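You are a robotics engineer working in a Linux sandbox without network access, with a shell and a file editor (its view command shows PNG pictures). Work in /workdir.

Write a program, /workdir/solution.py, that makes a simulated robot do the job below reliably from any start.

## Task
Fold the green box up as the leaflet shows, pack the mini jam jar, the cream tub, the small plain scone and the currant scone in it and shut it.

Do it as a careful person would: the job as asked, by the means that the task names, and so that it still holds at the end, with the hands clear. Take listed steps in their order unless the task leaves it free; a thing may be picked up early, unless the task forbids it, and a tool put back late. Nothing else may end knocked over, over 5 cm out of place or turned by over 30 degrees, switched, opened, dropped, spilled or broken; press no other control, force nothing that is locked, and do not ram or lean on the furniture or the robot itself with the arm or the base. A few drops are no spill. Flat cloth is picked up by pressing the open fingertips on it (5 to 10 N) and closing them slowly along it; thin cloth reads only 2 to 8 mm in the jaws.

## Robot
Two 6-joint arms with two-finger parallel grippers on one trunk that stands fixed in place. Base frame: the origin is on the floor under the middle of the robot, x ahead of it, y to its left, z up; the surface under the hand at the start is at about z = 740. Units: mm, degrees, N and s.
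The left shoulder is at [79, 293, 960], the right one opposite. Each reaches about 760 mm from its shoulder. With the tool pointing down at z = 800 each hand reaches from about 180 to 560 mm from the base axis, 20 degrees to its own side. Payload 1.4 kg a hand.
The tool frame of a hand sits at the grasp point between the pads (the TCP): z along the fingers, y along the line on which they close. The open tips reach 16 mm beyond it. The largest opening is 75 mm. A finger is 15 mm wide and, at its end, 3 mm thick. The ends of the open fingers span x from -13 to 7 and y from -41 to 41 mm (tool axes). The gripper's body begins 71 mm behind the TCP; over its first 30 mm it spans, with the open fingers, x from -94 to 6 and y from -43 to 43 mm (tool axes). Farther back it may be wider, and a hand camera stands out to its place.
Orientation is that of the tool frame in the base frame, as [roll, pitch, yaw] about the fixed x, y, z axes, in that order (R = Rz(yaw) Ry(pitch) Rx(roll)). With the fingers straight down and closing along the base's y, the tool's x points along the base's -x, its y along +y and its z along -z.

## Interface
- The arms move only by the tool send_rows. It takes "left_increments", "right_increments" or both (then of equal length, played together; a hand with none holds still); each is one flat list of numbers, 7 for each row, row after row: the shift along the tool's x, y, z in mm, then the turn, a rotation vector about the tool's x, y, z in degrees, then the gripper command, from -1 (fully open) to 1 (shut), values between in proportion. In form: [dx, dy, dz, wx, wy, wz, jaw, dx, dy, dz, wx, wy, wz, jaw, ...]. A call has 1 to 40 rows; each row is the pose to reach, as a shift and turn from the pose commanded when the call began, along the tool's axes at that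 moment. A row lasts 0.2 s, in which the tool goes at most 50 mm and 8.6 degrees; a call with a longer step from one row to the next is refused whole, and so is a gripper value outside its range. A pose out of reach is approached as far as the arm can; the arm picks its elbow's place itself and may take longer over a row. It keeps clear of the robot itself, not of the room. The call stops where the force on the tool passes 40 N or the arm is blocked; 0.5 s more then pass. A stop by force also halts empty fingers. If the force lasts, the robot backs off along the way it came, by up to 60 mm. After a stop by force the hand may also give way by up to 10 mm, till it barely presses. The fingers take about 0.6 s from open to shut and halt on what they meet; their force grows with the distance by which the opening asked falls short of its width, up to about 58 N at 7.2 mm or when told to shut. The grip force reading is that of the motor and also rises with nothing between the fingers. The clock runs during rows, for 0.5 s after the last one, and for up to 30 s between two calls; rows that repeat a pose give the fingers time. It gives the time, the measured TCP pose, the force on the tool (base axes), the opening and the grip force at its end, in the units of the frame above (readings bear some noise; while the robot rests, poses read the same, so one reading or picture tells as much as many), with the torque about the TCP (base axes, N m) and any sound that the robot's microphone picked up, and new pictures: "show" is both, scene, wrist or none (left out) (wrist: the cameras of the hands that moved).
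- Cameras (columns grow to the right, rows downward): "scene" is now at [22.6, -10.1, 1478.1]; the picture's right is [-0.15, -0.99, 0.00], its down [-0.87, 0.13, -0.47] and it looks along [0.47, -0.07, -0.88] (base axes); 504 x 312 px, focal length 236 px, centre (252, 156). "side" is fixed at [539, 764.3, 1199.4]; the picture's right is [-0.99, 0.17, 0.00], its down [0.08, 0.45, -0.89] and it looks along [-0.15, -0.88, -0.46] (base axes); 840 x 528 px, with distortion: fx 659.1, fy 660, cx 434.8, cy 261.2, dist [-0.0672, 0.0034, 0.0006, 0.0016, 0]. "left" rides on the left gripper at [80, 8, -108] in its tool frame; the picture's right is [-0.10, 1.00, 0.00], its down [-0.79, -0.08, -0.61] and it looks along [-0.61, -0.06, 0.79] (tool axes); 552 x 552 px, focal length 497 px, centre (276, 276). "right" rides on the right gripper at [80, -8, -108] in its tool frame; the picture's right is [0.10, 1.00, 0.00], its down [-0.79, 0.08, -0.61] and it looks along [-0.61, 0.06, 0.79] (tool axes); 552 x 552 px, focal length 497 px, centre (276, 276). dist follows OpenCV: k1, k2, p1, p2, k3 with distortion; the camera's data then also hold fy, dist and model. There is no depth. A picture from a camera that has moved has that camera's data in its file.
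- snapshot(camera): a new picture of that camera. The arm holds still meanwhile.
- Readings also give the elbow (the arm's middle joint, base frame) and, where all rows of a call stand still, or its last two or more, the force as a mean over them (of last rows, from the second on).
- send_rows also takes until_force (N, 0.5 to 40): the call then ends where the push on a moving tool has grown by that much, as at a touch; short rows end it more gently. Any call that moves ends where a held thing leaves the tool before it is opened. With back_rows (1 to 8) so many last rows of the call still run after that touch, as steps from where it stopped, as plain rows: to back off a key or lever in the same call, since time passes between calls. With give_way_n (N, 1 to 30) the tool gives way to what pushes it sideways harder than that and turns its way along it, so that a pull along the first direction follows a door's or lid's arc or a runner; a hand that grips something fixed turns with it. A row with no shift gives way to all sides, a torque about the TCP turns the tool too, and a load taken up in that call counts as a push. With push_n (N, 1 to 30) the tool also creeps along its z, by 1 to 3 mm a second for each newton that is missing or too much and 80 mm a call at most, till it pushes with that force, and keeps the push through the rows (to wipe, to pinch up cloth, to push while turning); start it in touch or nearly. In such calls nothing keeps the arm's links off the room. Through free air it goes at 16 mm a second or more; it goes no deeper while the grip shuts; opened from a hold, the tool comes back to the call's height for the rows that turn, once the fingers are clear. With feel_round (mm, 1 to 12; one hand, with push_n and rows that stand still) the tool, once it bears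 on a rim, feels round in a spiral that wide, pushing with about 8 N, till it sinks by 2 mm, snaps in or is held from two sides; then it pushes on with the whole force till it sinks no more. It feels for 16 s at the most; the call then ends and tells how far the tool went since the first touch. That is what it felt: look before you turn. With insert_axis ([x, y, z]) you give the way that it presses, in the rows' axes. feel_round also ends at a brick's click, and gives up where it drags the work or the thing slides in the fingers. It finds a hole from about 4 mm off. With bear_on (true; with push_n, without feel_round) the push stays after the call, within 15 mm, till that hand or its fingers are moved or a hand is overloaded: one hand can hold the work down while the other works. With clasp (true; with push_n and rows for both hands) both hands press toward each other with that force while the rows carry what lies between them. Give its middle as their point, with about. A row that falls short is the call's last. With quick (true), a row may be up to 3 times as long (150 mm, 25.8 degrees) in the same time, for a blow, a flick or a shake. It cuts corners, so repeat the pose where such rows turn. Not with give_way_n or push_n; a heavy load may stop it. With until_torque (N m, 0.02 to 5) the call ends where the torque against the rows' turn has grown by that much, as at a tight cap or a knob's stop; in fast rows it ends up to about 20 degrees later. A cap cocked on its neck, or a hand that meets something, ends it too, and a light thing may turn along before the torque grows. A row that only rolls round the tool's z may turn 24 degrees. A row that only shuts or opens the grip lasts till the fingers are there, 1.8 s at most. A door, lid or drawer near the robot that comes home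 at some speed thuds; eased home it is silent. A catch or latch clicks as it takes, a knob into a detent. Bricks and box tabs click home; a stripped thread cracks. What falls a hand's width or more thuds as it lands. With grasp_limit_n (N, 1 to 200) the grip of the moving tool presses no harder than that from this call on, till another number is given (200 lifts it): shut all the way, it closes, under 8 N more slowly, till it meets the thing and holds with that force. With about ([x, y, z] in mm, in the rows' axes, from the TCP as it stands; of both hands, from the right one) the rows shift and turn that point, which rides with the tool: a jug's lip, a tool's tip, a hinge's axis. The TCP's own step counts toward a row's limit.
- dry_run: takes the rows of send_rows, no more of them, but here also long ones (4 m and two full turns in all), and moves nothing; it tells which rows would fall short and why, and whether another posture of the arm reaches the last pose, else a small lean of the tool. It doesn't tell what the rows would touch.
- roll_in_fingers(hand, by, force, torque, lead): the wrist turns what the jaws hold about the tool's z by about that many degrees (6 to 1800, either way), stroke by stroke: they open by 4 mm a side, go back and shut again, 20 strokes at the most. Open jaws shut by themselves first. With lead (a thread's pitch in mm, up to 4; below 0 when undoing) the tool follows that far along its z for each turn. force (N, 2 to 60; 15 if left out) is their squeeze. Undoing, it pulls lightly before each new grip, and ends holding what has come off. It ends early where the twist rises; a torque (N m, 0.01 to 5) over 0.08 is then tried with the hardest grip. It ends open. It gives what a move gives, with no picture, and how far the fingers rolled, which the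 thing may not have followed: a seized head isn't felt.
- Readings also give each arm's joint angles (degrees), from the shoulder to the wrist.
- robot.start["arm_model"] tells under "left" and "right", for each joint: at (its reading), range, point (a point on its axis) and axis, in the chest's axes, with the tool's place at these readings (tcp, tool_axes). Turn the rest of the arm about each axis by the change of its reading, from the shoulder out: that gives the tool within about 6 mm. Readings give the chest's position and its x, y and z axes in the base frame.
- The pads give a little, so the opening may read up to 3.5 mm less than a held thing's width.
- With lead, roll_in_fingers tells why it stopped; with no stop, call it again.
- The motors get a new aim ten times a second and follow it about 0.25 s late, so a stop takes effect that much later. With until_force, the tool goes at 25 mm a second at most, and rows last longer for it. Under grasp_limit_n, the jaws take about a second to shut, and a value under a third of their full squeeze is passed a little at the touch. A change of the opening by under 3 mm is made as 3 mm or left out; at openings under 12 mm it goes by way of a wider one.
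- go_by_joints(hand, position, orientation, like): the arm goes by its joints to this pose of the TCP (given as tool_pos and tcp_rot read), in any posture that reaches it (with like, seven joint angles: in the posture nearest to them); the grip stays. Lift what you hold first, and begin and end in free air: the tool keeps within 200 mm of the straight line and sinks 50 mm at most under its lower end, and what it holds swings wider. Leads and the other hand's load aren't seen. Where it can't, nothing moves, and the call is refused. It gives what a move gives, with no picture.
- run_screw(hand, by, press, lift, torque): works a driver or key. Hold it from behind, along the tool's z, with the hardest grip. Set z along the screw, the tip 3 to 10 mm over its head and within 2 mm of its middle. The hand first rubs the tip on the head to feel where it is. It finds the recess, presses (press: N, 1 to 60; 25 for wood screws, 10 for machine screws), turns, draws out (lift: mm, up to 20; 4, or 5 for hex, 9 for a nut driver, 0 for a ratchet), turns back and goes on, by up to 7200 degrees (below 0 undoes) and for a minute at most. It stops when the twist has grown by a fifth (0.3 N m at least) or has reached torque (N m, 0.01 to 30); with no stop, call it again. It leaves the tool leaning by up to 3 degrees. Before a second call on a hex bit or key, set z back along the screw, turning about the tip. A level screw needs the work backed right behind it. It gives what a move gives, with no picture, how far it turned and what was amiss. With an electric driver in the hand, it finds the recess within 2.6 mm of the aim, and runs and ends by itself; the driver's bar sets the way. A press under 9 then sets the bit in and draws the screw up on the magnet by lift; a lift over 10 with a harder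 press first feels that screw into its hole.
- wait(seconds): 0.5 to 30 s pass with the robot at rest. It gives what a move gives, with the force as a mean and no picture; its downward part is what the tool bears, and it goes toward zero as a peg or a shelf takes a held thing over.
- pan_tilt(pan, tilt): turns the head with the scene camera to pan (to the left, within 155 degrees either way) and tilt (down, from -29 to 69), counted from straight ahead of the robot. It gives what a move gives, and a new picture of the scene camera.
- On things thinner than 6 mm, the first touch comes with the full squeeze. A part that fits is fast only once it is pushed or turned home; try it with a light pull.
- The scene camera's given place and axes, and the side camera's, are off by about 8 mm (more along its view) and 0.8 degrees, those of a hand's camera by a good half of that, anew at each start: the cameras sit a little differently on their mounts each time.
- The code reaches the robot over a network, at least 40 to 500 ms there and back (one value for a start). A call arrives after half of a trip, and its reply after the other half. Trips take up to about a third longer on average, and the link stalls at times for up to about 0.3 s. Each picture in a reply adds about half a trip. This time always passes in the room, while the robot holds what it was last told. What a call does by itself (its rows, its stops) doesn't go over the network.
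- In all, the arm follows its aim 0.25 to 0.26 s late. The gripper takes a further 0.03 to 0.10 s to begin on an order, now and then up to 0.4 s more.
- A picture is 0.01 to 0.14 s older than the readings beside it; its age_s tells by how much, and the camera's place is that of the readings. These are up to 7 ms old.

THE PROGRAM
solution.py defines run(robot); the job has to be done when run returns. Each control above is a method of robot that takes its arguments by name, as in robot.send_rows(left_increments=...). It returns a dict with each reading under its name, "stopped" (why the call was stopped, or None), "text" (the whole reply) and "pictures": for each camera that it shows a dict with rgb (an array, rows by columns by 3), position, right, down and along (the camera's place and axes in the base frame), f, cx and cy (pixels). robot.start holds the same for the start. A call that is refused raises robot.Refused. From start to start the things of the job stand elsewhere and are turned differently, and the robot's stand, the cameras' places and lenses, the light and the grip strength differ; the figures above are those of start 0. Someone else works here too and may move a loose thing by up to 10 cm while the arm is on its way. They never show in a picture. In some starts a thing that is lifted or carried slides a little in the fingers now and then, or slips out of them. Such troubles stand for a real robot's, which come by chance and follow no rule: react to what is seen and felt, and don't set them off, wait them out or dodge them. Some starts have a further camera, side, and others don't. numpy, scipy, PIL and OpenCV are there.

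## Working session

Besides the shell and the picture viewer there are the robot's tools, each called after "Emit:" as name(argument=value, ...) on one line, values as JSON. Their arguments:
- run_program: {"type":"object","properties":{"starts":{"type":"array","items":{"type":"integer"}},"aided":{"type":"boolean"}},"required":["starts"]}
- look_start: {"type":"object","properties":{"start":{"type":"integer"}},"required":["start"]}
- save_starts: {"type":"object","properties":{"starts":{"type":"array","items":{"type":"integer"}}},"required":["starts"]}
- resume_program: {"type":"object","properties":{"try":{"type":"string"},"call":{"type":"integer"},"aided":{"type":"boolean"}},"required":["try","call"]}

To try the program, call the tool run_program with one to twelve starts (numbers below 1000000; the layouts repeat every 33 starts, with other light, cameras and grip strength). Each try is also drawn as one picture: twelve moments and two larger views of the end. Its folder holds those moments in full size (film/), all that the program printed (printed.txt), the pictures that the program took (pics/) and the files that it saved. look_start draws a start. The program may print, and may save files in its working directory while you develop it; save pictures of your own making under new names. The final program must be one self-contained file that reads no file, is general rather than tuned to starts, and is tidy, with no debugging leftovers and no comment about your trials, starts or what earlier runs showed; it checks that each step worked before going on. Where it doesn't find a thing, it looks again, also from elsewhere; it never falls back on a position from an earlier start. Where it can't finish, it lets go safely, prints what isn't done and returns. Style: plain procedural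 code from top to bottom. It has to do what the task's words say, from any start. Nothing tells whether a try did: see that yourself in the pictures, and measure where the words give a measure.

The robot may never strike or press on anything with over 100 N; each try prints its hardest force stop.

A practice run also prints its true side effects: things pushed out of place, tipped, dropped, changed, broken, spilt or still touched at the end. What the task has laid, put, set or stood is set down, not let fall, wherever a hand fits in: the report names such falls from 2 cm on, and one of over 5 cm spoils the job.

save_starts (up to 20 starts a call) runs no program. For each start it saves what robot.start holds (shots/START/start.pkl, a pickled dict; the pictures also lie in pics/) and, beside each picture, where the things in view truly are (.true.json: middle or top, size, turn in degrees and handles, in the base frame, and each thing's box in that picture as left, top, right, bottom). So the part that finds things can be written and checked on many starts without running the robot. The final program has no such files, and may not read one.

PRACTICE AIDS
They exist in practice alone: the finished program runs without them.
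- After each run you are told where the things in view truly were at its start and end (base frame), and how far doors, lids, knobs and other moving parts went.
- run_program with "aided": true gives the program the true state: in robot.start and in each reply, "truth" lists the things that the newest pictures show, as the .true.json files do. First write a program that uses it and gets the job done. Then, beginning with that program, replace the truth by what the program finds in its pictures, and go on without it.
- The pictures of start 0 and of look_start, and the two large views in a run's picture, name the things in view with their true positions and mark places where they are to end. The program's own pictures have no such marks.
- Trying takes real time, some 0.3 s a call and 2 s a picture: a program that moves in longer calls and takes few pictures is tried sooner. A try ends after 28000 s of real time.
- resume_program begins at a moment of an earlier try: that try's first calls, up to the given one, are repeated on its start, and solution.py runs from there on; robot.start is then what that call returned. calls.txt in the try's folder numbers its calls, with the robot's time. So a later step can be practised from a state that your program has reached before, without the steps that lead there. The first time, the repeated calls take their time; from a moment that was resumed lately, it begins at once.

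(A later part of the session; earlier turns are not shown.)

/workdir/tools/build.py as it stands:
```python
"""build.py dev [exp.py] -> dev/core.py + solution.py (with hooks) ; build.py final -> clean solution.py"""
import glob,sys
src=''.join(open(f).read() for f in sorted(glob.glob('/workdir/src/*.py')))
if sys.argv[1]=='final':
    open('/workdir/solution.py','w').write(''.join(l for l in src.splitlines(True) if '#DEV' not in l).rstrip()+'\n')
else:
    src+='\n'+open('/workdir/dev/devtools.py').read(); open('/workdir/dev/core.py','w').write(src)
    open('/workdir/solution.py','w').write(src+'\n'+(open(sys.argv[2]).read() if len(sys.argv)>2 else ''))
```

```bash
cd /workdir && ls && wc -l src/*.py && cat tools/x.sh
```

```text
baseline_097.py
dev
exp
pics
runs
shots
solution.py
src
src_097
src_115
src_119
src_124
src_134
start0
tools
view
    56 src/a_base.py
   243 src/b_model.py
   267 src/c_move.py
   251 src/d_see.py
   128 src/e_find.py
   542 src/f_carry.py
   521 src/g_fold.py
   295 src/h_shut.py
  2303 total
#!/bin/bash
# x.sh [exp.py] : build dev solution (src + dev hooks + optional experiment that redefines run)
cd /workdir; python3 tools/build.py dev $1
```

```bash
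cd /workdir && python3 tools/build.py final && python3 tools/lint.py; wc solution.py; grep -n "DEV\|truth\|open(\|pickle" solution.py | head; cp solution.py final_135.py
```

```text
unused top []
undefined []
S attrs only stored set() only loaded set()
lines 2236 triple blank 0
 2236 13358 99779 solution.py
```

Emit:
run_program(starts=[3000,3001,3002,3003,3004,3005,3006,3007,3008,3009,3010,3011])

```text
start 3000: the program ran to its end; ended at 907 s after 458 calls; force stops 0; side effects: none; picture: runs/135_start3000/film.png
truly, at the start (base frame, mm): green box middle [410.0, 76.0, 741.0], turned -123.0 degrees; mini jam jar middle [512.0, -274.0, 761.0], turned 15.0 degrees; green box inside top [413.0, 73.0, 743.0], turned -123.0 degrees; cream tub middle [630.0, -213.0, 757.0], turned -10.0 degrees; small plain scone middle [700.0, 181.0, 758.0], turned -36.0 degrees; currant scone middle [569.0, 355.0, 758.0], turned 56.0 degrees; green box right inner wall middle [297.0, -100.0, 741.0], turned to 0.0 degrees (shut 90.0, open 0.0); green box right wall top middle [316.0, -70.0, 741.0], turned to 0.0 degrees (shut 90.0, open 0.0); green box right outer wall middle [336.0, -39.0, 741.0], turned to 0.0 degrees (shut 90.0, open 0.0); green box left front ear middle [400.0, 233.0, 741.0], turned to -0.0 degrees (shut 90.0, open 0.0); green box front wall middle [330.0, 127.0, 741.0], turned to 0.0 degrees (shut 90.0, open 0.0); green box right back ear middle [419.0, -82.0, 741.0], turned to 0.0 degrees (shut 90.0, open 0.0); green box right front ear middle [262.0, 19.0, 741.0], turned to -0.0 degrees (shut 90.0, open 0.0); green box left outer wall middle [483.0, 190.0, 741.0], turned to 0.0 degrees (shut 90.0, open 0.0); green box left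 wall top middle [503.0, 221.0, 741.0], turned to 0.0 degrees (shut 90.0, open 0.0); green box right lid wing middle [505.0, -124.0, 741.0], turned to 0.0 degrees (shut 90.0, open 0.0)
truly, at the end (base frame, mm): green box middle [386.0, 8.0, 741.0], turned -90.0 degrees; mini jam jar middle [365.0, -38.0, 764.0], turned 9.0 degrees; green box inside top [390.0, 8.0, 743.0], turned -90.0 degrees; cream tub middle [406.0, 56.0, 760.0], turned -20.0 degrees; small plain scone middle [364.0, 26.0, 761.0], turned -25.0 degrees; currant scone middle [407.0, -8.0, 761.0], turned 5.0 degrees; striped candy cane middle [399.0, 434.0, 786.0], turned -90.0 degrees; gingerbread fence middle [399.0, 518.0, 770.0], turned -90.0 degrees; pointed fir biscuit middle [449.0, 472.0, 791.0], turned -90.0 degrees; gingerbread chimney middle [499.0, 437.0, 784.0], turned -90.0 degrees; red door biscuit middle [399.0, 601.0, 777.0], turned -90.0 degrees; flat-topped fir biscuit middle [449.0, 568.0, 785.0], turned -90.0 degrees; gingerbread side wall middle [499.0, 551.0, 784.0], turned -90.0 degrees; slotted biscuit stand middle [499.0, 520.0, 751.0], turned -90.0 degrees; gingerbread roof panel middle [549.0, 520.0, 798.0], turned -90.0 degrees; green box left wall top middle [386.0, 109.0, 808.0], turned to 82.2 degrees (shut 90.0, open 0.0)
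truly, parts that move: green box right inner wall turns from 90 (shut) to 0 (open) degrees: 0 at the start, -0.1 to 103.1 on the way, 96.6 at the end; green box right wall top turns from 90 (shut) to 0 (open) degrees: 0 at the start, -0.1 to 98.4 on the way, 82.7 at the end; green box right outer wall turns from 90 (shut) to 0 (open) degrees: 0 at the start, 0 to 90.4 on the way, 89.6 at the end; green box left front ear turns from 90 (shut) to 0 (open) degrees: -0 at the start, -73.2 to 172 on the way, 89.5 at the end; green box front wall turns from 90 (shut) to 0 (open) degrees: 0 at the start, 0 to 159.8 on the way, 89.2 at the end; green box right back ear turns from 90 (shut) to 0 (open) degrees: 0 at the start, 0 to 172 on the way, 89.6 at the end; green box right front ear turns from 90 (shut) to 0 (open) degrees: -0 at the start, -73.2 to 172 on the way, 89.5 at the end; green box left outer wall turns from 90 (shut) to 0 (open) degrees: 0 at the start, 0 to 90.4 on the way, 89.6 at the end

start 3001: the program ran to its end; ended at 892 s after 455 calls; force stops 0; side effects: none; picture: runs/135_start3001/film.png
truly, at the start (base frame, mm): green box middle [346.0, 54.0, 741.0], turned -60.0 degrees; mini jam jar middle [538.0, -256.0, 761.0], turned -79.0 degrees; green box inside top [350.0, 56.0, 743.0], turned -60.0 degrees; cream tub middle [445.0, -400.0, 757.0], turned 22.0 degrees; small plain scone middle [571.0, 214.0, 761.0], turned 112.0 degrees; currant scone middle [382.0, 332.0, 758.0], turned 131.0 degrees; striped candy cane middle [349.0, 434.0, 786.0], turned -90.0 degrees; gingerbread fence middle [349.0, 518.0, 770.0], turned -90.0 degrees; pointed fir biscuit middle [399.0, 472.0, 791.0], turned -90.0 degrees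; red door biscuit middle [349.0, 601.0, 777.0], turned -90.0 degrees; flat-topped fir biscuit middle [399.0, 568.0, 785.0], turned -90.0 degrees; gingerbread chimney middle [449.0, 437.0, 784.0], turned -90.0 degrees; gingerbread side wall middle [449.0, 551.0, 784.0], turned -90.0 degrees; gingerbread roof panel middle [499.0, 520.0, 798.0], turned -90.0 degrees; slotted biscuit stand middle [449.0, 520.0, 751.0], turned -90.0 degrees; green box left inner wall middle [243.0, 235.0, 741.0], turned to 0.0 degrees (shut 90.0, open 0.0)
truly, at the end (base frame, mm): green box middle [396.0, 14.0, 741.0], turned -90.0 degrees; mini jam jar middle [372.0, -34.0, 764.0], turned -84.0 degrees; green box inside top [400.0, 14.0, 743.0], turned -90.0 degrees; cream tub middle [417.0, -7.0, 760.0], turned 38.0 degrees; small plain scone middle [418.0, 60.0, 761.0], turned 125.0 degrees; currant scone middle [371.0, 32.0, 761.0], turned 125.0 degrees; striped candy cane middle [349.0, 434.0, 786.0], turned -90.0 degrees; pointed fir biscuit middle [399.0, 472.0, 791.0], turned -90.0 degrees; gingerbread fence middle [349.0, 518.0, 770.0], turned -90.0 degrees; gingerbread chimney middle [449.0, 437.0, 784.0], turned -90.0 degrees; flat-topped fir biscuit middle [399.0, 568.0, 785.0], turned -90.0 degrees; red door biscuit middle [349.0, 601.0, 777.0], turned -90.0 degrees; gingerbread side wall middle [449.0, 551.0, 784.0], turned -90.0 degrees; gingerbread roof panel middle [499.0, 520.0, 798.0], turned -90.0 degrees; slotted biscuit stand middle [449.0, 520.0, 751.0], turned -90.0 degrees; doorway gable middle [549.0, 520.0, 815.0], turned -90.0 degrees
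truly, parts that move: green box left inner wall turns from 90 (shut) to 0 (open) degrees: 0 at the start, -0.3 to 105.2 on the way, 97.4 at the end; green box front wall turns from 90 (shut) to 0 (open) degrees: 0 at the start, 0 to 159.8 on the way, 89.3 at the end; green box left outer wall turns from 90 (shut) to 0 (open) degrees: 0 at the start, 0 to 90.4 on the way, 89.6 at the end; green box back wall turns from 90 (shut) to 0 (open) degrees: 0 at the start, 0 to 91.1 on the way, 91.1 at the end; green box left front ear turns from 90 (shut) to 0 (open) degrees: -0 at the start, -73.1 to 172 on the way, 89.5 at the end; green box left wall top turns from 90 (shut) to 0 (open) degrees: 0 at the start, -0.4 to 98.6 on the way, 82 at the end; green box left back ear turns from 90 (shut) to 0 (open) degrees: 0 at the start, 0 to 170.5 on the way, 89.6 at the end; green box right outer wall turns from 90 (shut) to 0 (open) degrees: -0 at the start, -0 to 90.4 on the way, 89.6 at the end

start 3002: the program ran to its end; ended at 1047 s after 485 calls; force stops 0; side effects: none; picture: runs/135_start3002/film.png
truly, at the start (base frame, mm): green box middle [301.0, -2.0, 741.0], turned -52.0 degrees; mini jam jar middle [311.0, -241.0, 761.0], turned 64.0 degrees; green box inside top [304.0, 0.0, 743.0], turned -52.0 degrees; cream tub middle [502.0, -240.0, 757.0], turned 9.0 degrees; small plain scone middle [474.0, 366.0, 758.0], turned -26.0 degrees; currant scone middle [373.0, 301.0, 758.0], turned -18.0 degrees; green box left lid wing middle [376.0, 206.0, 741.0], turned to 0.0 degrees (shut 90.0, open 0.0); green box left back ear middle [294.0, 155.0, 741.0], turned to 0.0 degrees (shut 90.0, open 0.0); green box right front ear middle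 [307.0, -160.0, 741.0], turned to -0.0 degrees (shut 90.0, open 0.0); green box right outer wall middle [385.0, -109.0, 741.0], turned to 0.0 degrees (shut 90.0, open 0.0); green box right wall top middle [408.0, -138.0, 741.0], turned to 0.0 degrees (shut 90.0, open 0.0); green box front wall middle [227.0, -61.0, 741.0], turned to 0.0 degrees (shut 90.0, open 0.0); green box right inner wall middle [430.0, -166.0, 741.0], turned to 0.0 degrees (shut 90.0, open 0.0); green box lid middle [448.0, 114.0, 741.0], turned to -0.0 degrees (shut 90.0, open 0.0); green box back wall middle [375.0, 56.0, 741.0], turned to -0.0 degrees (shut 90.0, open 0.0); green box right back ear middle [453.0, -44.0, 741.0], turned to 0.0 degrees (shut 90.0, open 0.0)
truly, at the end (base frame, mm): green box middle [389.0, 10.0, 741.0], turned -91.0 degrees; mini jam jar middle [410.0, 49.0, 764.0], turned 28.0 degrees; green box inside top [393.0, 10.0, 743.0], turned -91.0 degrees; cream tub middle [411.0, -12.0, 760.0], turned 0.0 degrees; small plain scone middle [363.0, 28.0, 761.0], turned -35.0 degrees; currant scone middle [364.0, -32.0, 761.0], turned -20.0 degrees; striped candy cane middle [299.0, 484.0, 786.0], turned -90.0 degrees; pointed fir biscuit middle [349.0, 522.0, 791.0], turned -90.0 degrees; gingerbread chimney middle [399.0, 487.0, 784.0], turned -90.0 degrees; gingerbread fence middle [299.0, 568.0, 770.0], turned -90.0 degrees; gingerbread roof panel middle [449.0, 570.0, 798.0], turned -90.0 degrees; flat-topped fir biscuit middle [349.0, 618.0, 785.0], turned -90.0 degrees; gingerbread side wall middle [399.0, 601.0, 784.0], turned -90.0 degrees; slotted biscuit stand middle [399.0, 570.0, 751.0], turned -90.0 degrees; red door biscuit middle [299.0, 651.0,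 777.0], turned -90.0 degrees; doorway gable middle [499.0, 570.0, 815.0], turned -90.0 degrees
truly, parts that move: green box left lid wing turns from 90 (shut) to 0 (open) degrees: 0 at the start, 0 to 172 on the way, 91.2 at the end; green box left back ear turns from 90 (shut) to 0 (open) degrees: 0 at the start, 0 to 172 on the way, 89.6 at the end; green box right front ear turns from 90 (shut) to 0 (open) degrees: -0 at the start, -72.5 to 172 on the way, 89.5 at the end; green box right outer wall turns from 90 (shut) to 0 (open) degrees: 0 at the start, 0 to 90.4 on the way, 89.6 at the end; green box right wall top turns from 90 (shut) to 0 (open) degrees: 0 at the start, -0.2 to 98.5 on the way, 82.7 at the end; green box front wall turns from 90 (shut) to 0 (open) degrees: 0 at the start, 0 to 159.6 on the way, 89.2 at the end; green box right inner wall turns from 90 (shut) to 0 (open) degrees: 0 at the start, -0.1 to 106.8 on the way, 96.6 at the end; green box lid turns from 90 (shut) to 0 (open) degrees: -0 at the start, -7.2 to 91.1 on the way, 91 at the end

start 3003: the program ran to its end; ended at 988 s after 498 calls; force stops 1, the hardest at 40 N; side effects: none; picture: runs/135_start3003/film.png
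truly, at the start (base frame, mm): green box middle [370.0, 30.0, 741.0], turned -78.0 degrees; mini jam jar middle [456.0, -272.0, 761.0], turned -39.0 degrees; green box inside top [374.0, 31.0, 743.0], turned -78.0 degrees; cream tub middle [361.0, -325.0, 757.0], turned 85.0 degrees; small plain scone middle [455.0, 258.0, 758.0], turned 121.0 degrees; currant scone middle [578.0, 277.0, 758.0], turned 146.0 degrees; green box right front ear middle [304.0, -113.0, 741.0], turned to -0.0 degrees (shut 90.0, open 0.0); striped candy cane middle [299.0, 384.0, 786.0], turned -90.0 degrees; green box right outer wall middle [397.0, -103.0, 741.0], turned to 0.0 degrees (shut 90.0, open 0.0); gingerbread fence middle [299.0, 468.0, 770.0], turned -90.0 degrees; green box right wall top middle [404.0, -139.0, 741.0], turned to 0.0 degrees (shut 90.0, open 0.0); pointed fir biscuit middle [349.0, 422.0, 791.0], turned -90.0 degrees; green box right inner wall middle [412.0, -174.0, 741.0], turned to 0.0 degrees (shut 90.0, open 0.0); flat-topped fir biscuit middle [349.0, 518.0, 785.0], turned -90.0 degrees; red door biscuit middle [299.0, 551.0, 777.0], turned -90.0 degrees; green box front wall middle [278.0, 11.0, 741.0], turned to 0.0 degrees (shut 90.0, open 0.0)
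truly, at the end (base frame, mm): green box middle [400.0, -28.0, 741.0], turned -91.0 degrees; mini jam jar middle [421.0, -49.0, 764.0], turned -46.0 degrees; green box inside top [404.0, -28.0, 743.0], turned -91.0 degrees; cream tub middle [423.0, 12.0, 760.0], turned 91.0 degrees; small plain scone middle [375.0, -10.0, 761.0], turned 125.0 degrees; currant scone middle [373.0, -70.0, 761.0], turned 144.0 degrees; striped candy cane middle [299.0, 384.0, 786.0], turned -90.0 degrees; pointed fir biscuit middle [349.0, 422.0, 791.0], turned -90.0 degrees; gingerbread fence middle [299.0, 468.0, 770.0], turned -90.0 degrees; gingerbread chimney middle [399.0, 387.0, 784.0], turned -90.0 degrees; flat-topped fir biscuit middle [349.0, 518.0, 785.0], turned -90.0 degrees; gingerbread side wall middle [399.0, 501.0, 784.0], turned -90.0 degrees; red door biscuit middle [299.0, 551.0, 777.0], turned -90.0 degrees; gingerbread roof panel middle [449.0, 470.0, 798.0], turned -90.0 degrees; slotted biscuit stand middle [399.0, 470.0, 751.0], turned -90.0 degrees; doorway gable middle [499.0, 470.0, 815.0], turned -90.0 degrees
truly, parts that move: green box right front ear turns from 90 (shut) to 0 (open) degrees: -0 at the start, -52.1 to 172 on the way, 89.5 at the end; green box right outer wall turns from 90 (shut) to 0 (open) degrees: 0 at the start, 0 to 90.4 on the way, 89.6 at the end; green box right wall top turns from 90 (shut) to 0 (open) degrees: 0 at the start, -0.1 to 98.5 on the way, 82.2 at the end; green box right inner wall turns from 90 (shut) to 0 (open) degrees: 0 at the start, -0.1 to 108 on the way, 97.1 at the end; green box front wall turns from 90 (shut) to 0 (open) degrees: 0 at the start, 0 to 154.1 on the way, 89.2 at the end; green box right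 back ear turns from 90 (shut) to 0 (open) degrees: 0 at the start, 0 to 172 on the way, 89.6 at the end; green box left outer wall turns from 90 (shut) to 0 (open) degrees: 0 at the start, 0 to 90.4 on the way, 89.6 at the end; green box back wall turns from 90 (shut) to 0 (open) degrees: -0 at the start, -0 to 91.1 on the way, 91.1 at the end

start 3004: the program ran to its end; ended at 1117 s after 543 calls; force stops 0; side effects: none; picture: runs/135_start3004/film.png
truly, at the start (base frame, mm): green box middle [499.0, 203.0, 742.0], turned 135.0 degrees; mini jam jar middle [411.0, -196.0, 761.0], turned 112.0 degrees; green box inside top [496.0, 201.0, 743.0], turned 135.0 degrees; cream tub middle [520.0, -319.0, 757.0], turned -59.0 degrees; small plain scone middle [421.0, 407.0, 758.0], turned -68.0 degrees; currant scone middle [651.0, 391.0, 758.0], turned 141.0 degrees; green box right back ear middle [342.0, 226.0, 742.0], turned to -0.0 degrees (shut 90.0, open 0.0); green box right wall top middle [375.0, 325.0, 742.0], turned to -0.0 degrees (shut 90.0, open 0.0); green box right outer wall middle [401.0, 299.0, 742.0], turned to 0.0 degrees (shut 90.0, open 0.0); green box right inner wall middle [350.0, 350.0, 742.0], turned to -0.0 degrees (shut 90.0, open 0.0); green box right lid wing middle [283.0, 151.0, 742.0], turned to -0.0 degrees (shut 90.0, open 0.0); green box right front ear middle [473.0, 359.0, 742.0], turned to -0.0 degrees (shut 90.0, open 0.0); striped candy cane middle [349.0, 484.0, 786.0], turned -90.0 degrees; green box back wall middle [432.0, 136.0, 742.0], turned to 0.0 degrees (shut 90.0, open 0.0); gingerbread chimney middle [449.0, 487.0, 784.0], turned -90.0 degrees; green box lid middle [367.0,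 70.0, 742.0], turned to -0.0 degrees (shut 90.0, open 0.0)
truly, at the end (base frame, mm): green box middle [377.0, 6.0, 741.0], turned -89.0 degrees; mini jam jar middle [400.0, -15.0, 764.0], turned 96.0 degrees; green box inside top [381.0, 6.0, 743.0], turned -89.0 degrees; cream tub middle [354.0, -40.0, 760.0], turned -58.0 degrees; small plain scone middle [352.0, 23.0, 761.0], turned -124.0 degrees; currant scone middle [398.0, 52.0, 761.0], turned 135.0 degrees; striped candy cane middle [349.0, 484.0, 786.0], turned -90.0 degrees; pointed fir biscuit middle [399.0, 522.0, 791.0], turned -90.0 degrees; gingerbread chimney middle [449.0, 487.0, 784.0], turned -90.0 degrees; gingerbread fence middle [349.0, 568.0, 770.0], turned -90.0 degrees; flat-topped fir biscuit middle [399.0, 618.0, 785.0], turned -90.0 degrees; red door biscuit middle [349.0, 651.0, 777.0], turned -90.0 degrees; gingerbread side wall middle [449.0, 601.0, 784.0], turned -90.0 degrees; gingerbread roof panel middle [499.0, 570.0, 798.0], turned -90.0 degrees; slotted biscuit stand middle [449.0, 570.0, 751.0], turned -90.0 degrees; doorway gable middle [549.0, 570.0, 815.0], turned -90.0 degrees
truly, parts that move: green box right back ear turns from 90 (shut) to 0 (open) degrees: -0 at the start, -0 to 172 on the way, 89.6 at the end; green box right wall top turns from 90 (shut) to 0 (open) degrees: -0 at the start, -0 to 98.6 on the way, 81.1 at the end; green box right outer wall turns from 90 (shut) to 0 (open) degrees: 0 at the start, 0 to 90.4 on the way, 89.6 at the end; green box right inner wall turns from 90 (shut) to 0 (open) degrees: -0 at the start, -0 to 105.6 on the way, 98.2 at the end; green box right lid wing turns from 90 (shut) to 0 (open) degrees: -0 at the start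, -0 to 172 on the way, 90.9 at the end; green box right front ear turns from 90 (shut) to 0 (open) degrees: -0 at the start, -73.2 to 172 on the way, 89.6 at the end; green box back wall turns from 90 (shut) to 0 (open) degrees: 0 at the start, -0.1 to 91.1 on the way, 91.1 at the end; green box lid turns from 90 (shut) to 0 (open) degrees: -0 at the start, -8.3 to 91.1 on the way, 91 at the end

start 3005: the program ran to its end; ended at 1019 s after 442 calls; force stops 0; side effects: none; picture: runs/135_start3005/film.png
truly, at the start (base frame, mm): green box middle [388.0, -44.0, 742.0], turned -90.0 degrees; mini jam jar middle [568.0, -282.0, 761.0], turned -25.0 degrees; green box inside top [392.0, -44.0, 743.0], turned -90.0 degrees; cream tub middle [515.0, -431.0, 757.0], turned -10.0 degrees; small plain scone middle [658.0, 192.0, 758.0], turned 87.0 degrees; currant scone middle [363.0, 282.0, 758.0], turned 44.0 degrees; green box left front ear middle [295.0, 84.0, 742.0], turned to -0.0 degrees (shut 90.0, open 0.0); green box left outer wall middle [388.0, 93.0, 742.0], turned to 0.0 degrees (shut 90.0, open 0.0); green box left wall top middle [388.0, 129.0, 742.0], turned to -0.0 degrees (shut 90.0, open 0.0); green box left inner wall middle [388.0, 165.0, 742.0], turned to -0.0 degrees (shut 90.0, open 0.0); green box front wall middle [294.0, -44.0, 742.0], turned to -0.0 degrees (shut 90.0, open 0.0); green box left back ear middle [481.0, 84.0, 742.0], turned to -0.0 degrees (shut 90.0, open 0.0); green box back wall middle [483.0, -44.0, 742.0], turned to 0.0 degrees (shut 90.0, open 0.0); green box right front ear middle [295.0, -171.0, 742.0], turned to -0.0 degrees (shut 90.0, open 0.0); green box left lid wing middle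 [576.0, 73.0, 742.0], turned to -0.0 degrees (shut 90.0, open 0.0); green box right outer wall middle [389.0, -180.0, 742.0], turned to 0.0 degrees (shut 90.0, open 0.0)
truly, at the end (base frame, mm): green box middle [384.0, -29.0, 741.0], turned -90.0 degrees; mini jam jar middle [361.0, -75.0, 764.0], turned -30.0 degrees; green box inside top [388.0, -29.0, 743.0], turned -90.0 degrees; cream tub middle [361.0, -14.0, 760.0], turned 6.0 degrees; small plain scone middle [407.0, 16.0, 761.0], turned 99.0 degrees; currant scone middle [407.0, -45.0, 761.0], turned 49.0 degrees; striped candy cane middle [399.0, 384.0, 786.0], turned -90.0 degrees; gingerbread fence middle [399.0, 468.0, 770.0], turned -90.0 degrees; pointed fir biscuit middle [449.0, 422.0, 791.0], turned -90.0 degrees; red door biscuit middle [399.0, 551.0, 777.0], turned -90.0 degrees; flat-topped fir biscuit middle [449.0, 518.0, 785.0], turned -90.0 degrees; gingerbread chimney middle [499.0, 387.0, 784.0], turned -90.0 degrees; gingerbread side wall middle [499.0, 501.0, 784.0], turned -90.0 degrees; slotted biscuit stand middle [499.0, 470.0, 751.0], turned -90.0 degrees; gingerbread roof panel middle [549.0, 470.0, 798.0], turned -90.0 degrees; green box right wall top middle [384.0, -129.0, 808.0], turned to 82.8 degrees (shut 90.0, open 0.0)
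truly, parts that move: green box left front ear turns from 90 (shut) to 0 (open) degrees: -0 at the start, -75.2 to 172 on the way, 89.6 at the end; green box left outer wall turns from 90 (shut) to 0 (open) degrees: 0 at the start, 0 to 90.4 on the way, 89.6 at the end; green box left wall top turns from 90 (shut) to 0 (open) degrees: -0 at the start, -0.3 to 98.4 on the way, 82.3 at the end; green box left inner wall turns from 90 (shut) to 0 (open) degrees: -0 at the start, -0.2 to 108.7 on the way, 97 at the end; green box front wall turns from 90 (shut) to 0 (open) degrees: -0 at the start, -0 to 160.4 on the way, 89.2 at the end; green box left back ear turns from 90 (shut) to 0 (open) degrees: -0 at the start, -1.2 to 172 on the way, 89.6 at the end; green box back wall turns from 90 (shut) to 0 (open) degrees: 0 at the start, -0.1 to 91.1 on the way, 91.1 at the end; green box right front ear turns from 90 (shut) to 0 (open) degrees: -0 at the start, -75.2 to 172 on the way, 89.5 at the end

start 3006: the program ran to its end; ended at 1083 s after 448 calls; force stops 0; side effects: none; picture: runs/135_start3006/film.png
truly, at the start (base frame, mm): green box middle [367.0, 187.0, 741.0], turned -85.0 degrees; mini jam jar middle [506.0, -106.0, 761.0], turned -11.0 degrees; green box inside top [371.0, 187.0, 743.0], turned -85.0 degrees; cream tub middle [505.0, -225.0, 757.0], turned -126.0 degrees; small plain scone middle [498.0, 451.0, 758.0], turned -72.0 degrees; currant scone middle [601.0, 431.0, 758.0], turned 138.0 degrees; green box left front ear middle [264.0, 307.0, 741.0], turned to -0.0 degrees (shut 90.0, open 0.0); green box left outer wall middle [356.0, 323.0, 741.0], turned to 0.0 degrees (shut 90.0, open 0.0); green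 box front wall middle [273.0, 180.0, 741.0], turned to 0.0 degrees (shut 90.0, open 0.0); green box left wall top middle [353.0, 359.0, 741.0], turned to 0.0 degrees (shut 90.0, open 0.0); green box left inner wall middle [350.0, 395.0, 741.0], turned to 0.0 degrees (shut 90.0, open 0.0); green box left back ear middle [450.0, 322.0, 741.0], turned to 0.0 degrees (shut 90.0, open 0.0); green box back wall middle [461.0, 195.0, 741.0], turned to -0.0 degrees (shut 90.0, open 0.0); striped candy cane middle [349.0, 534.0, 786.0], turned -90.0 degrees; green box right front ear middle [284.0, 53.0, 741.0], turned to -0.0 degrees (shut 90.0, open 0.0); green box right outer wall middle [378.0, 51.0, 741.0], turned to 0.0 degrees (shut 90.0, open 0.0)
truly, at the end (base frame, mm): green box middle [383.0, 5.0, 741.0], turned -91.0 degrees; mini jam jar middle [405.0, 48.0, 764.0], turned -33.0 degrees; green box inside top [387.0, 5.0, 743.0], turned -91.0 degrees; cream tub middle [359.0, -39.0, 760.0], turned -138.0 degrees; small plain scone middle [402.0, -11.0, 761.0], turned -112.0 degrees; currant scone middle [358.0, 23.0, 761.0], turned 123.0 degrees; striped candy cane middle [349.0, 534.0, 786.0], turned -90.0 degrees; pointed fir biscuit middle [399.0, 572.0, 791.0], turned -90.0 degrees; gingerbread chimney middle [449.0, 537.0, 784.0], turned -90.0 degrees; gingerbread fence middle [349.0, 618.0, 770.0], turned -90.0 degrees; flat-topped fir biscuit middle [399.0, 668.0, 785.0], turned -90.0 degrees; gingerbread side wall middle [449.0, 651.0, 784.0], turned -90.0 degrees; gingerbread roof panel middle [499.0, 620.0, 798.0], turned -90.0 degrees; slotted biscuit stand middle [449.0, 620.0, 751.0], turned -90.0 degrees; red door biscuit middle [349.0, 701.0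, 777.0], turned -90.0 degrees; green box left wall top middle [384.0, 106.0, 808.0], turned to 82.5 degrees (shut 90.0, open 0.0)
truly, parts that move: green box left front ear turns from 90 (shut) to 0 (open) degrees: -0 at the start, -71.7 to 172 on the way, 89.7 at the end; green box left outer wall turns from 90 (shut) to 0 (open) degrees: 0 at the start, 0 to 90.4 on the way, 89.6 at the end; green box front wall turns from 90 (shut) to 0 (open) degrees: 0 at the start, 0 to 159.6 on the way, 89.2 at the end; green box left wall top turns from 90 (shut) to 0 (open) degrees: 0 at the start, -0.3 to 98.4 on the way, 82.5 at the end; green box left inner wall turns from 90 (shut) to 0 (open) degrees: 0 at the start, 0 to 109.4 on the way, 96.9 at the end; green box left back ear turns from 90 (shut) to 0 (open) degrees: 0 at the start, 0 to 170.1 on the way, 89.6 at the end; green box back wall turns from 90 (shut) to 0 (open) degrees: -0 at the start, -0.1 to 92 on the way, 91.1 at the end; green box right front ear turns from 90 (shut) to 0 (open) degrees: -0 at the start, -71.7 to 172 on the way, 89.6 at the end

start 3007: the program ran to its end; ended at 934 s after 476 calls; force stops 0; side effects: none; picture: runs/135_start3007/film.png
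truly, at the start (base frame, mm): green box middle [445.0, 59.0, 741.0], turned -79.0 degrees; mini jam jar middle [374.0, -241.0, 761.0], turned 53.0 degrees; green box inside top [449.0, 60.0, 743.0], turned -79.0 degrees; cream tub middle [462.0, -248.0, 757.0], turned -144.0 degrees; small plain scone middle [606.0, 343.0, 758.0], turned 78.0 degrees; currant scone middle [445.0, 377.0, 758.0], turned -150.0 degrees; green box right front ear middle [377.0, -83.0, 741.0], turned to -0.0 degrees (shut 90.0, open 0.0); green box front wall middle [353.0, 42.0, 741.0], turned to 0.0 degrees (shut 90.0, open 0.0); green box left front ear middle [330.0, 168.0, 741.0], turned to -0.0 degrees (shut 90.0, open 0.0); green box left outer wall middle [420.0, 194.0, 741.0], turned to 0.0 degrees (shut 90.0, open 0.0); green box left wall top middle [414.0, 229.0, 741.0], turned to 0.0 degrees (shut 90.0, open 0.0); green box right outer wall middle [470.0, -75.0, 741.0], turned to 0.0 degrees (shut 90.0, open 0.0); green box left inner wall middle [407.0, 264.0, 741.0], turned to 0.0 degrees (shut 90.0, open 0.0); green box right wall top middle [477.0, -111.0, 741.0], turned to 0.0 degrees (shut 90.0, open 0.0); green box right inner wall middle [484.0, -146.0, 741.0], turned to 0.0 degrees (shut 90.0, open 0.0); green box left back ear middle [514.0, 202.0, 741.0], turned to 0.0 degrees (shut 90.0, open 0.0)
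truly, at the end (base frame, mm): green box middle [373.0, 11.0, 741.0], turned -90.0 degrees; mini jam jar middle [395.0, 53.0, 764.0], turned 94.0 degrees; green box inside top [377.0, 11.0, 743.0], turned -90.0 degrees; cream tub middle [396.0, -8.0, 760.0], turned -152.0 degrees; small plain scone middle [350.0, 30.0, 761.0], turned 74.0 degrees; currant scone middle [346.0, -30.0, 761.0], turned -164.0 degrees; striped candy cane middle [349.0, 534.0, 786.0], turned -90.0 degrees; pointed fir biscuit middle [399.0, 572.0, 791.0], turned -90.0 degrees; gingerbread chimney middle [449.0, 537.0, 784.0], turned -90.0 degrees; gingerbread fence middle [349.0, 618.0, 770.0], turned -90.0 degrees; flat-topped fir biscuit middle [399.0, 668.0, 785.0], turned -90.0 degrees; gingerbread side wall middle [449.0, 651.0, 784.0], turned -90.0 degrees; gingerbread roof panel middle [499.0, 620.0, 798.0], turned -90.0 degrees; red door biscuit middle [349.0, 701.0, 777.0], turned -90.0 degrees; slotted biscuit stand middle [449.0, 620.0, 751.0], turned -90.0 degrees; green box left wall top middle [374.0, 112.0, 808.0], turned to 81.5 degrees (shut 90.0, open 0.0)
truly, parts that move: green box right front ear turns from 90 (shut) to 0 (open) degrees: -0 at the start, -73.8 to 172 on the way, 89.5 at the end; green box front wall turns from 90 (shut) to 0 (open) degrees: 0 at the start, 0 to 160 on the way, 89.2 at the end; green box left front ear turns from 90 (shut) to 0 (open) degrees: -0 at the start, -73.8 to 172 on the way, 89.6 at the end; green box left outer wall turns from 90 (shut) to 0 (open) degrees: 0 at the start, 0 to 90.4 on the way, 89.6 at the end; green box left wall top turns from 90 (shut) to 0 (open) degrees: 0 at the start, -0.2 to 98.3 on the way, 81.5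 at the end; green box right outer wall turns from 90 (shut) to 0 (open) degrees: 0 at the start, 0 to 90.4 on the way, 89.6 at the end; green box left inner wall turns from 90 (shut) to 0 (open) degrees: 0 at the start, -0.1 to 109 on the way, 97.8 at the end; green box right wall top turns from 90 (shut) to 0 (open) degrees: 0 at the start, -0.1 to 98.2 on the way, 81.7 at the end

start 3008: the program ran to its end; ended at 959 s after 466 calls; force stops 0; side effects: none; picture: runs/135_start3008/film.png
truly, at the start (base frame, mm): green box middle [424.0, -45.0, 741.0], turned -93.0 degrees; mini jam jar middle [596.0, -234.0, 761.0], turned 9.0 degrees; green box inside top [428.0, -45.0, 743.0], turned -93.0 degrees; cream tub middle [608.0, -349.0, 757.0], turned -147.0 degrees; small plain scone middle [475.0, 287.0, 758.0], turned -122.0 degrees; currant scone middle [633.0, 294.0, 758.0], turned 71.0 degrees; green box right front ear middle [324.0, -167.0, 741.0], turned to -0.0 degrees (shut 90.0, open 0.0); green box right outer wall middle [417.0, -182.0, 741.0], turned to 0.0 degrees (shut 90.0, open 0.0); green box right wall top middle [415.0, -218.0, 741.0], turned to 0.0 degrees (shut 90.0, open 0.0); green box right inner wall middle [413.0, -254.0, 741.0], turned to 0.0 degrees (shut 90.0, open 0.0); green box front wall middle [330.0, -40.0, 741.0], turned to 0.0 degrees (shut 90.0, open 0.0); green box right back ear middle [510.0, -178.0, 741.0], turned to 0.0 degrees (shut 90.0, open 0.0); striped candy cane middle [399.0, 384.0, 786.0], turned -90.0 degrees; gingerbread fence middle [399.0, 468.0, 770.0], turned -90.0 degrees; red door biscuit middle [399.0, 551.0, 777.0], turned -90.0 degrees; green box back wall middle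 [519.0, -51.0, 741.0], turned to -0.0 degrees (shut 90.0, open 0.0)
truly, at the end (base frame, mm): green box middle [393.0, -32.0, 741.0], turned -90.0 degrees; mini jam jar middle [411.0, -52.0, 764.0], turned 6.0 degrees; green box inside top [397.0, -32.0, 743.0], turned -90.0 degrees; cream tub middle [366.0, -78.0, 760.0], turned -143.0 degrees; small plain scone middle [414.0, 12.0, 761.0], turned -121.0 degrees; currant scone middle [368.0, -15.0, 761.0], turned 70.0 degrees; striped candy cane middle [399.0, 384.0, 786.0], turned -90.0 degrees; gingerbread fence middle [399.0, 468.0, 770.0], turned -90.0 degrees; pointed fir biscuit middle [449.0, 422.0, 791.0], turned -90.0 degrees; red door biscuit middle [399.0, 551.0, 777.0], turned -90.0 degrees; flat-topped fir biscuit middle [449.0, 518.0, 785.0], turned -90.0 degrees; gingerbread chimney middle [499.0, 387.0, 784.0], turned -90.0 degrees; gingerbread side wall middle [499.0, 501.0, 784.0], turned -90.0 degrees; slotted biscuit stand middle [499.0, 470.0, 751.0], turned -90.0 degrees; gingerbread roof panel middle [549.0, 470.0, 798.0], turned -90.0 degrees; green box right wall top middle [393.0, -132.0, 808.0], turned to 81.5 degrees (shut 90.0, open 0.0)
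truly, parts that move: green box right front ear turns from 90 (shut) to 0 (open) degrees: -0 at the start, -74.5 to 172 on the way, 89.5 at the end; green box right outer wall turns from 90 (shut) to 0 (open) degrees: 0 at the start, 0 to 90.4 on the way, 89.6 at the end; green box right wall top turns from 90 (shut) to 0 (open) degrees: 0 at the start, 0 to 98.9 on the way, 81.5 at the end; green box right inner wall turns from 90 (shut) to 0 (open) degrees: 0 at the start, -0.1 to 108.8 on the way, 97.8 at the end; green box front wall turns from 90 (shut) to 0 (open) degrees: 0 at the start, 0 to 160.2 on the way, 89.2 at the end; green box right back ear turns from 90 (shut) to 0 (open) degrees: 0 at the start, 0 to 172 on the way, 89.6 at the end; green box back wall turns from 90 (shut) to 0 (open) degrees: -0 at the start, -0 to 91.1 on the way, 91.1 at the end; green box left front ear turns from 90 (shut) to 0 (open) degrees: -0 at the start, -74.5 to 172 on the way, 89.5 at the end

start 3009: the program ran to its end; ended at 978 s after 483 calls; force stops 0; side effects: none; picture: runs/135_start3009/film.png
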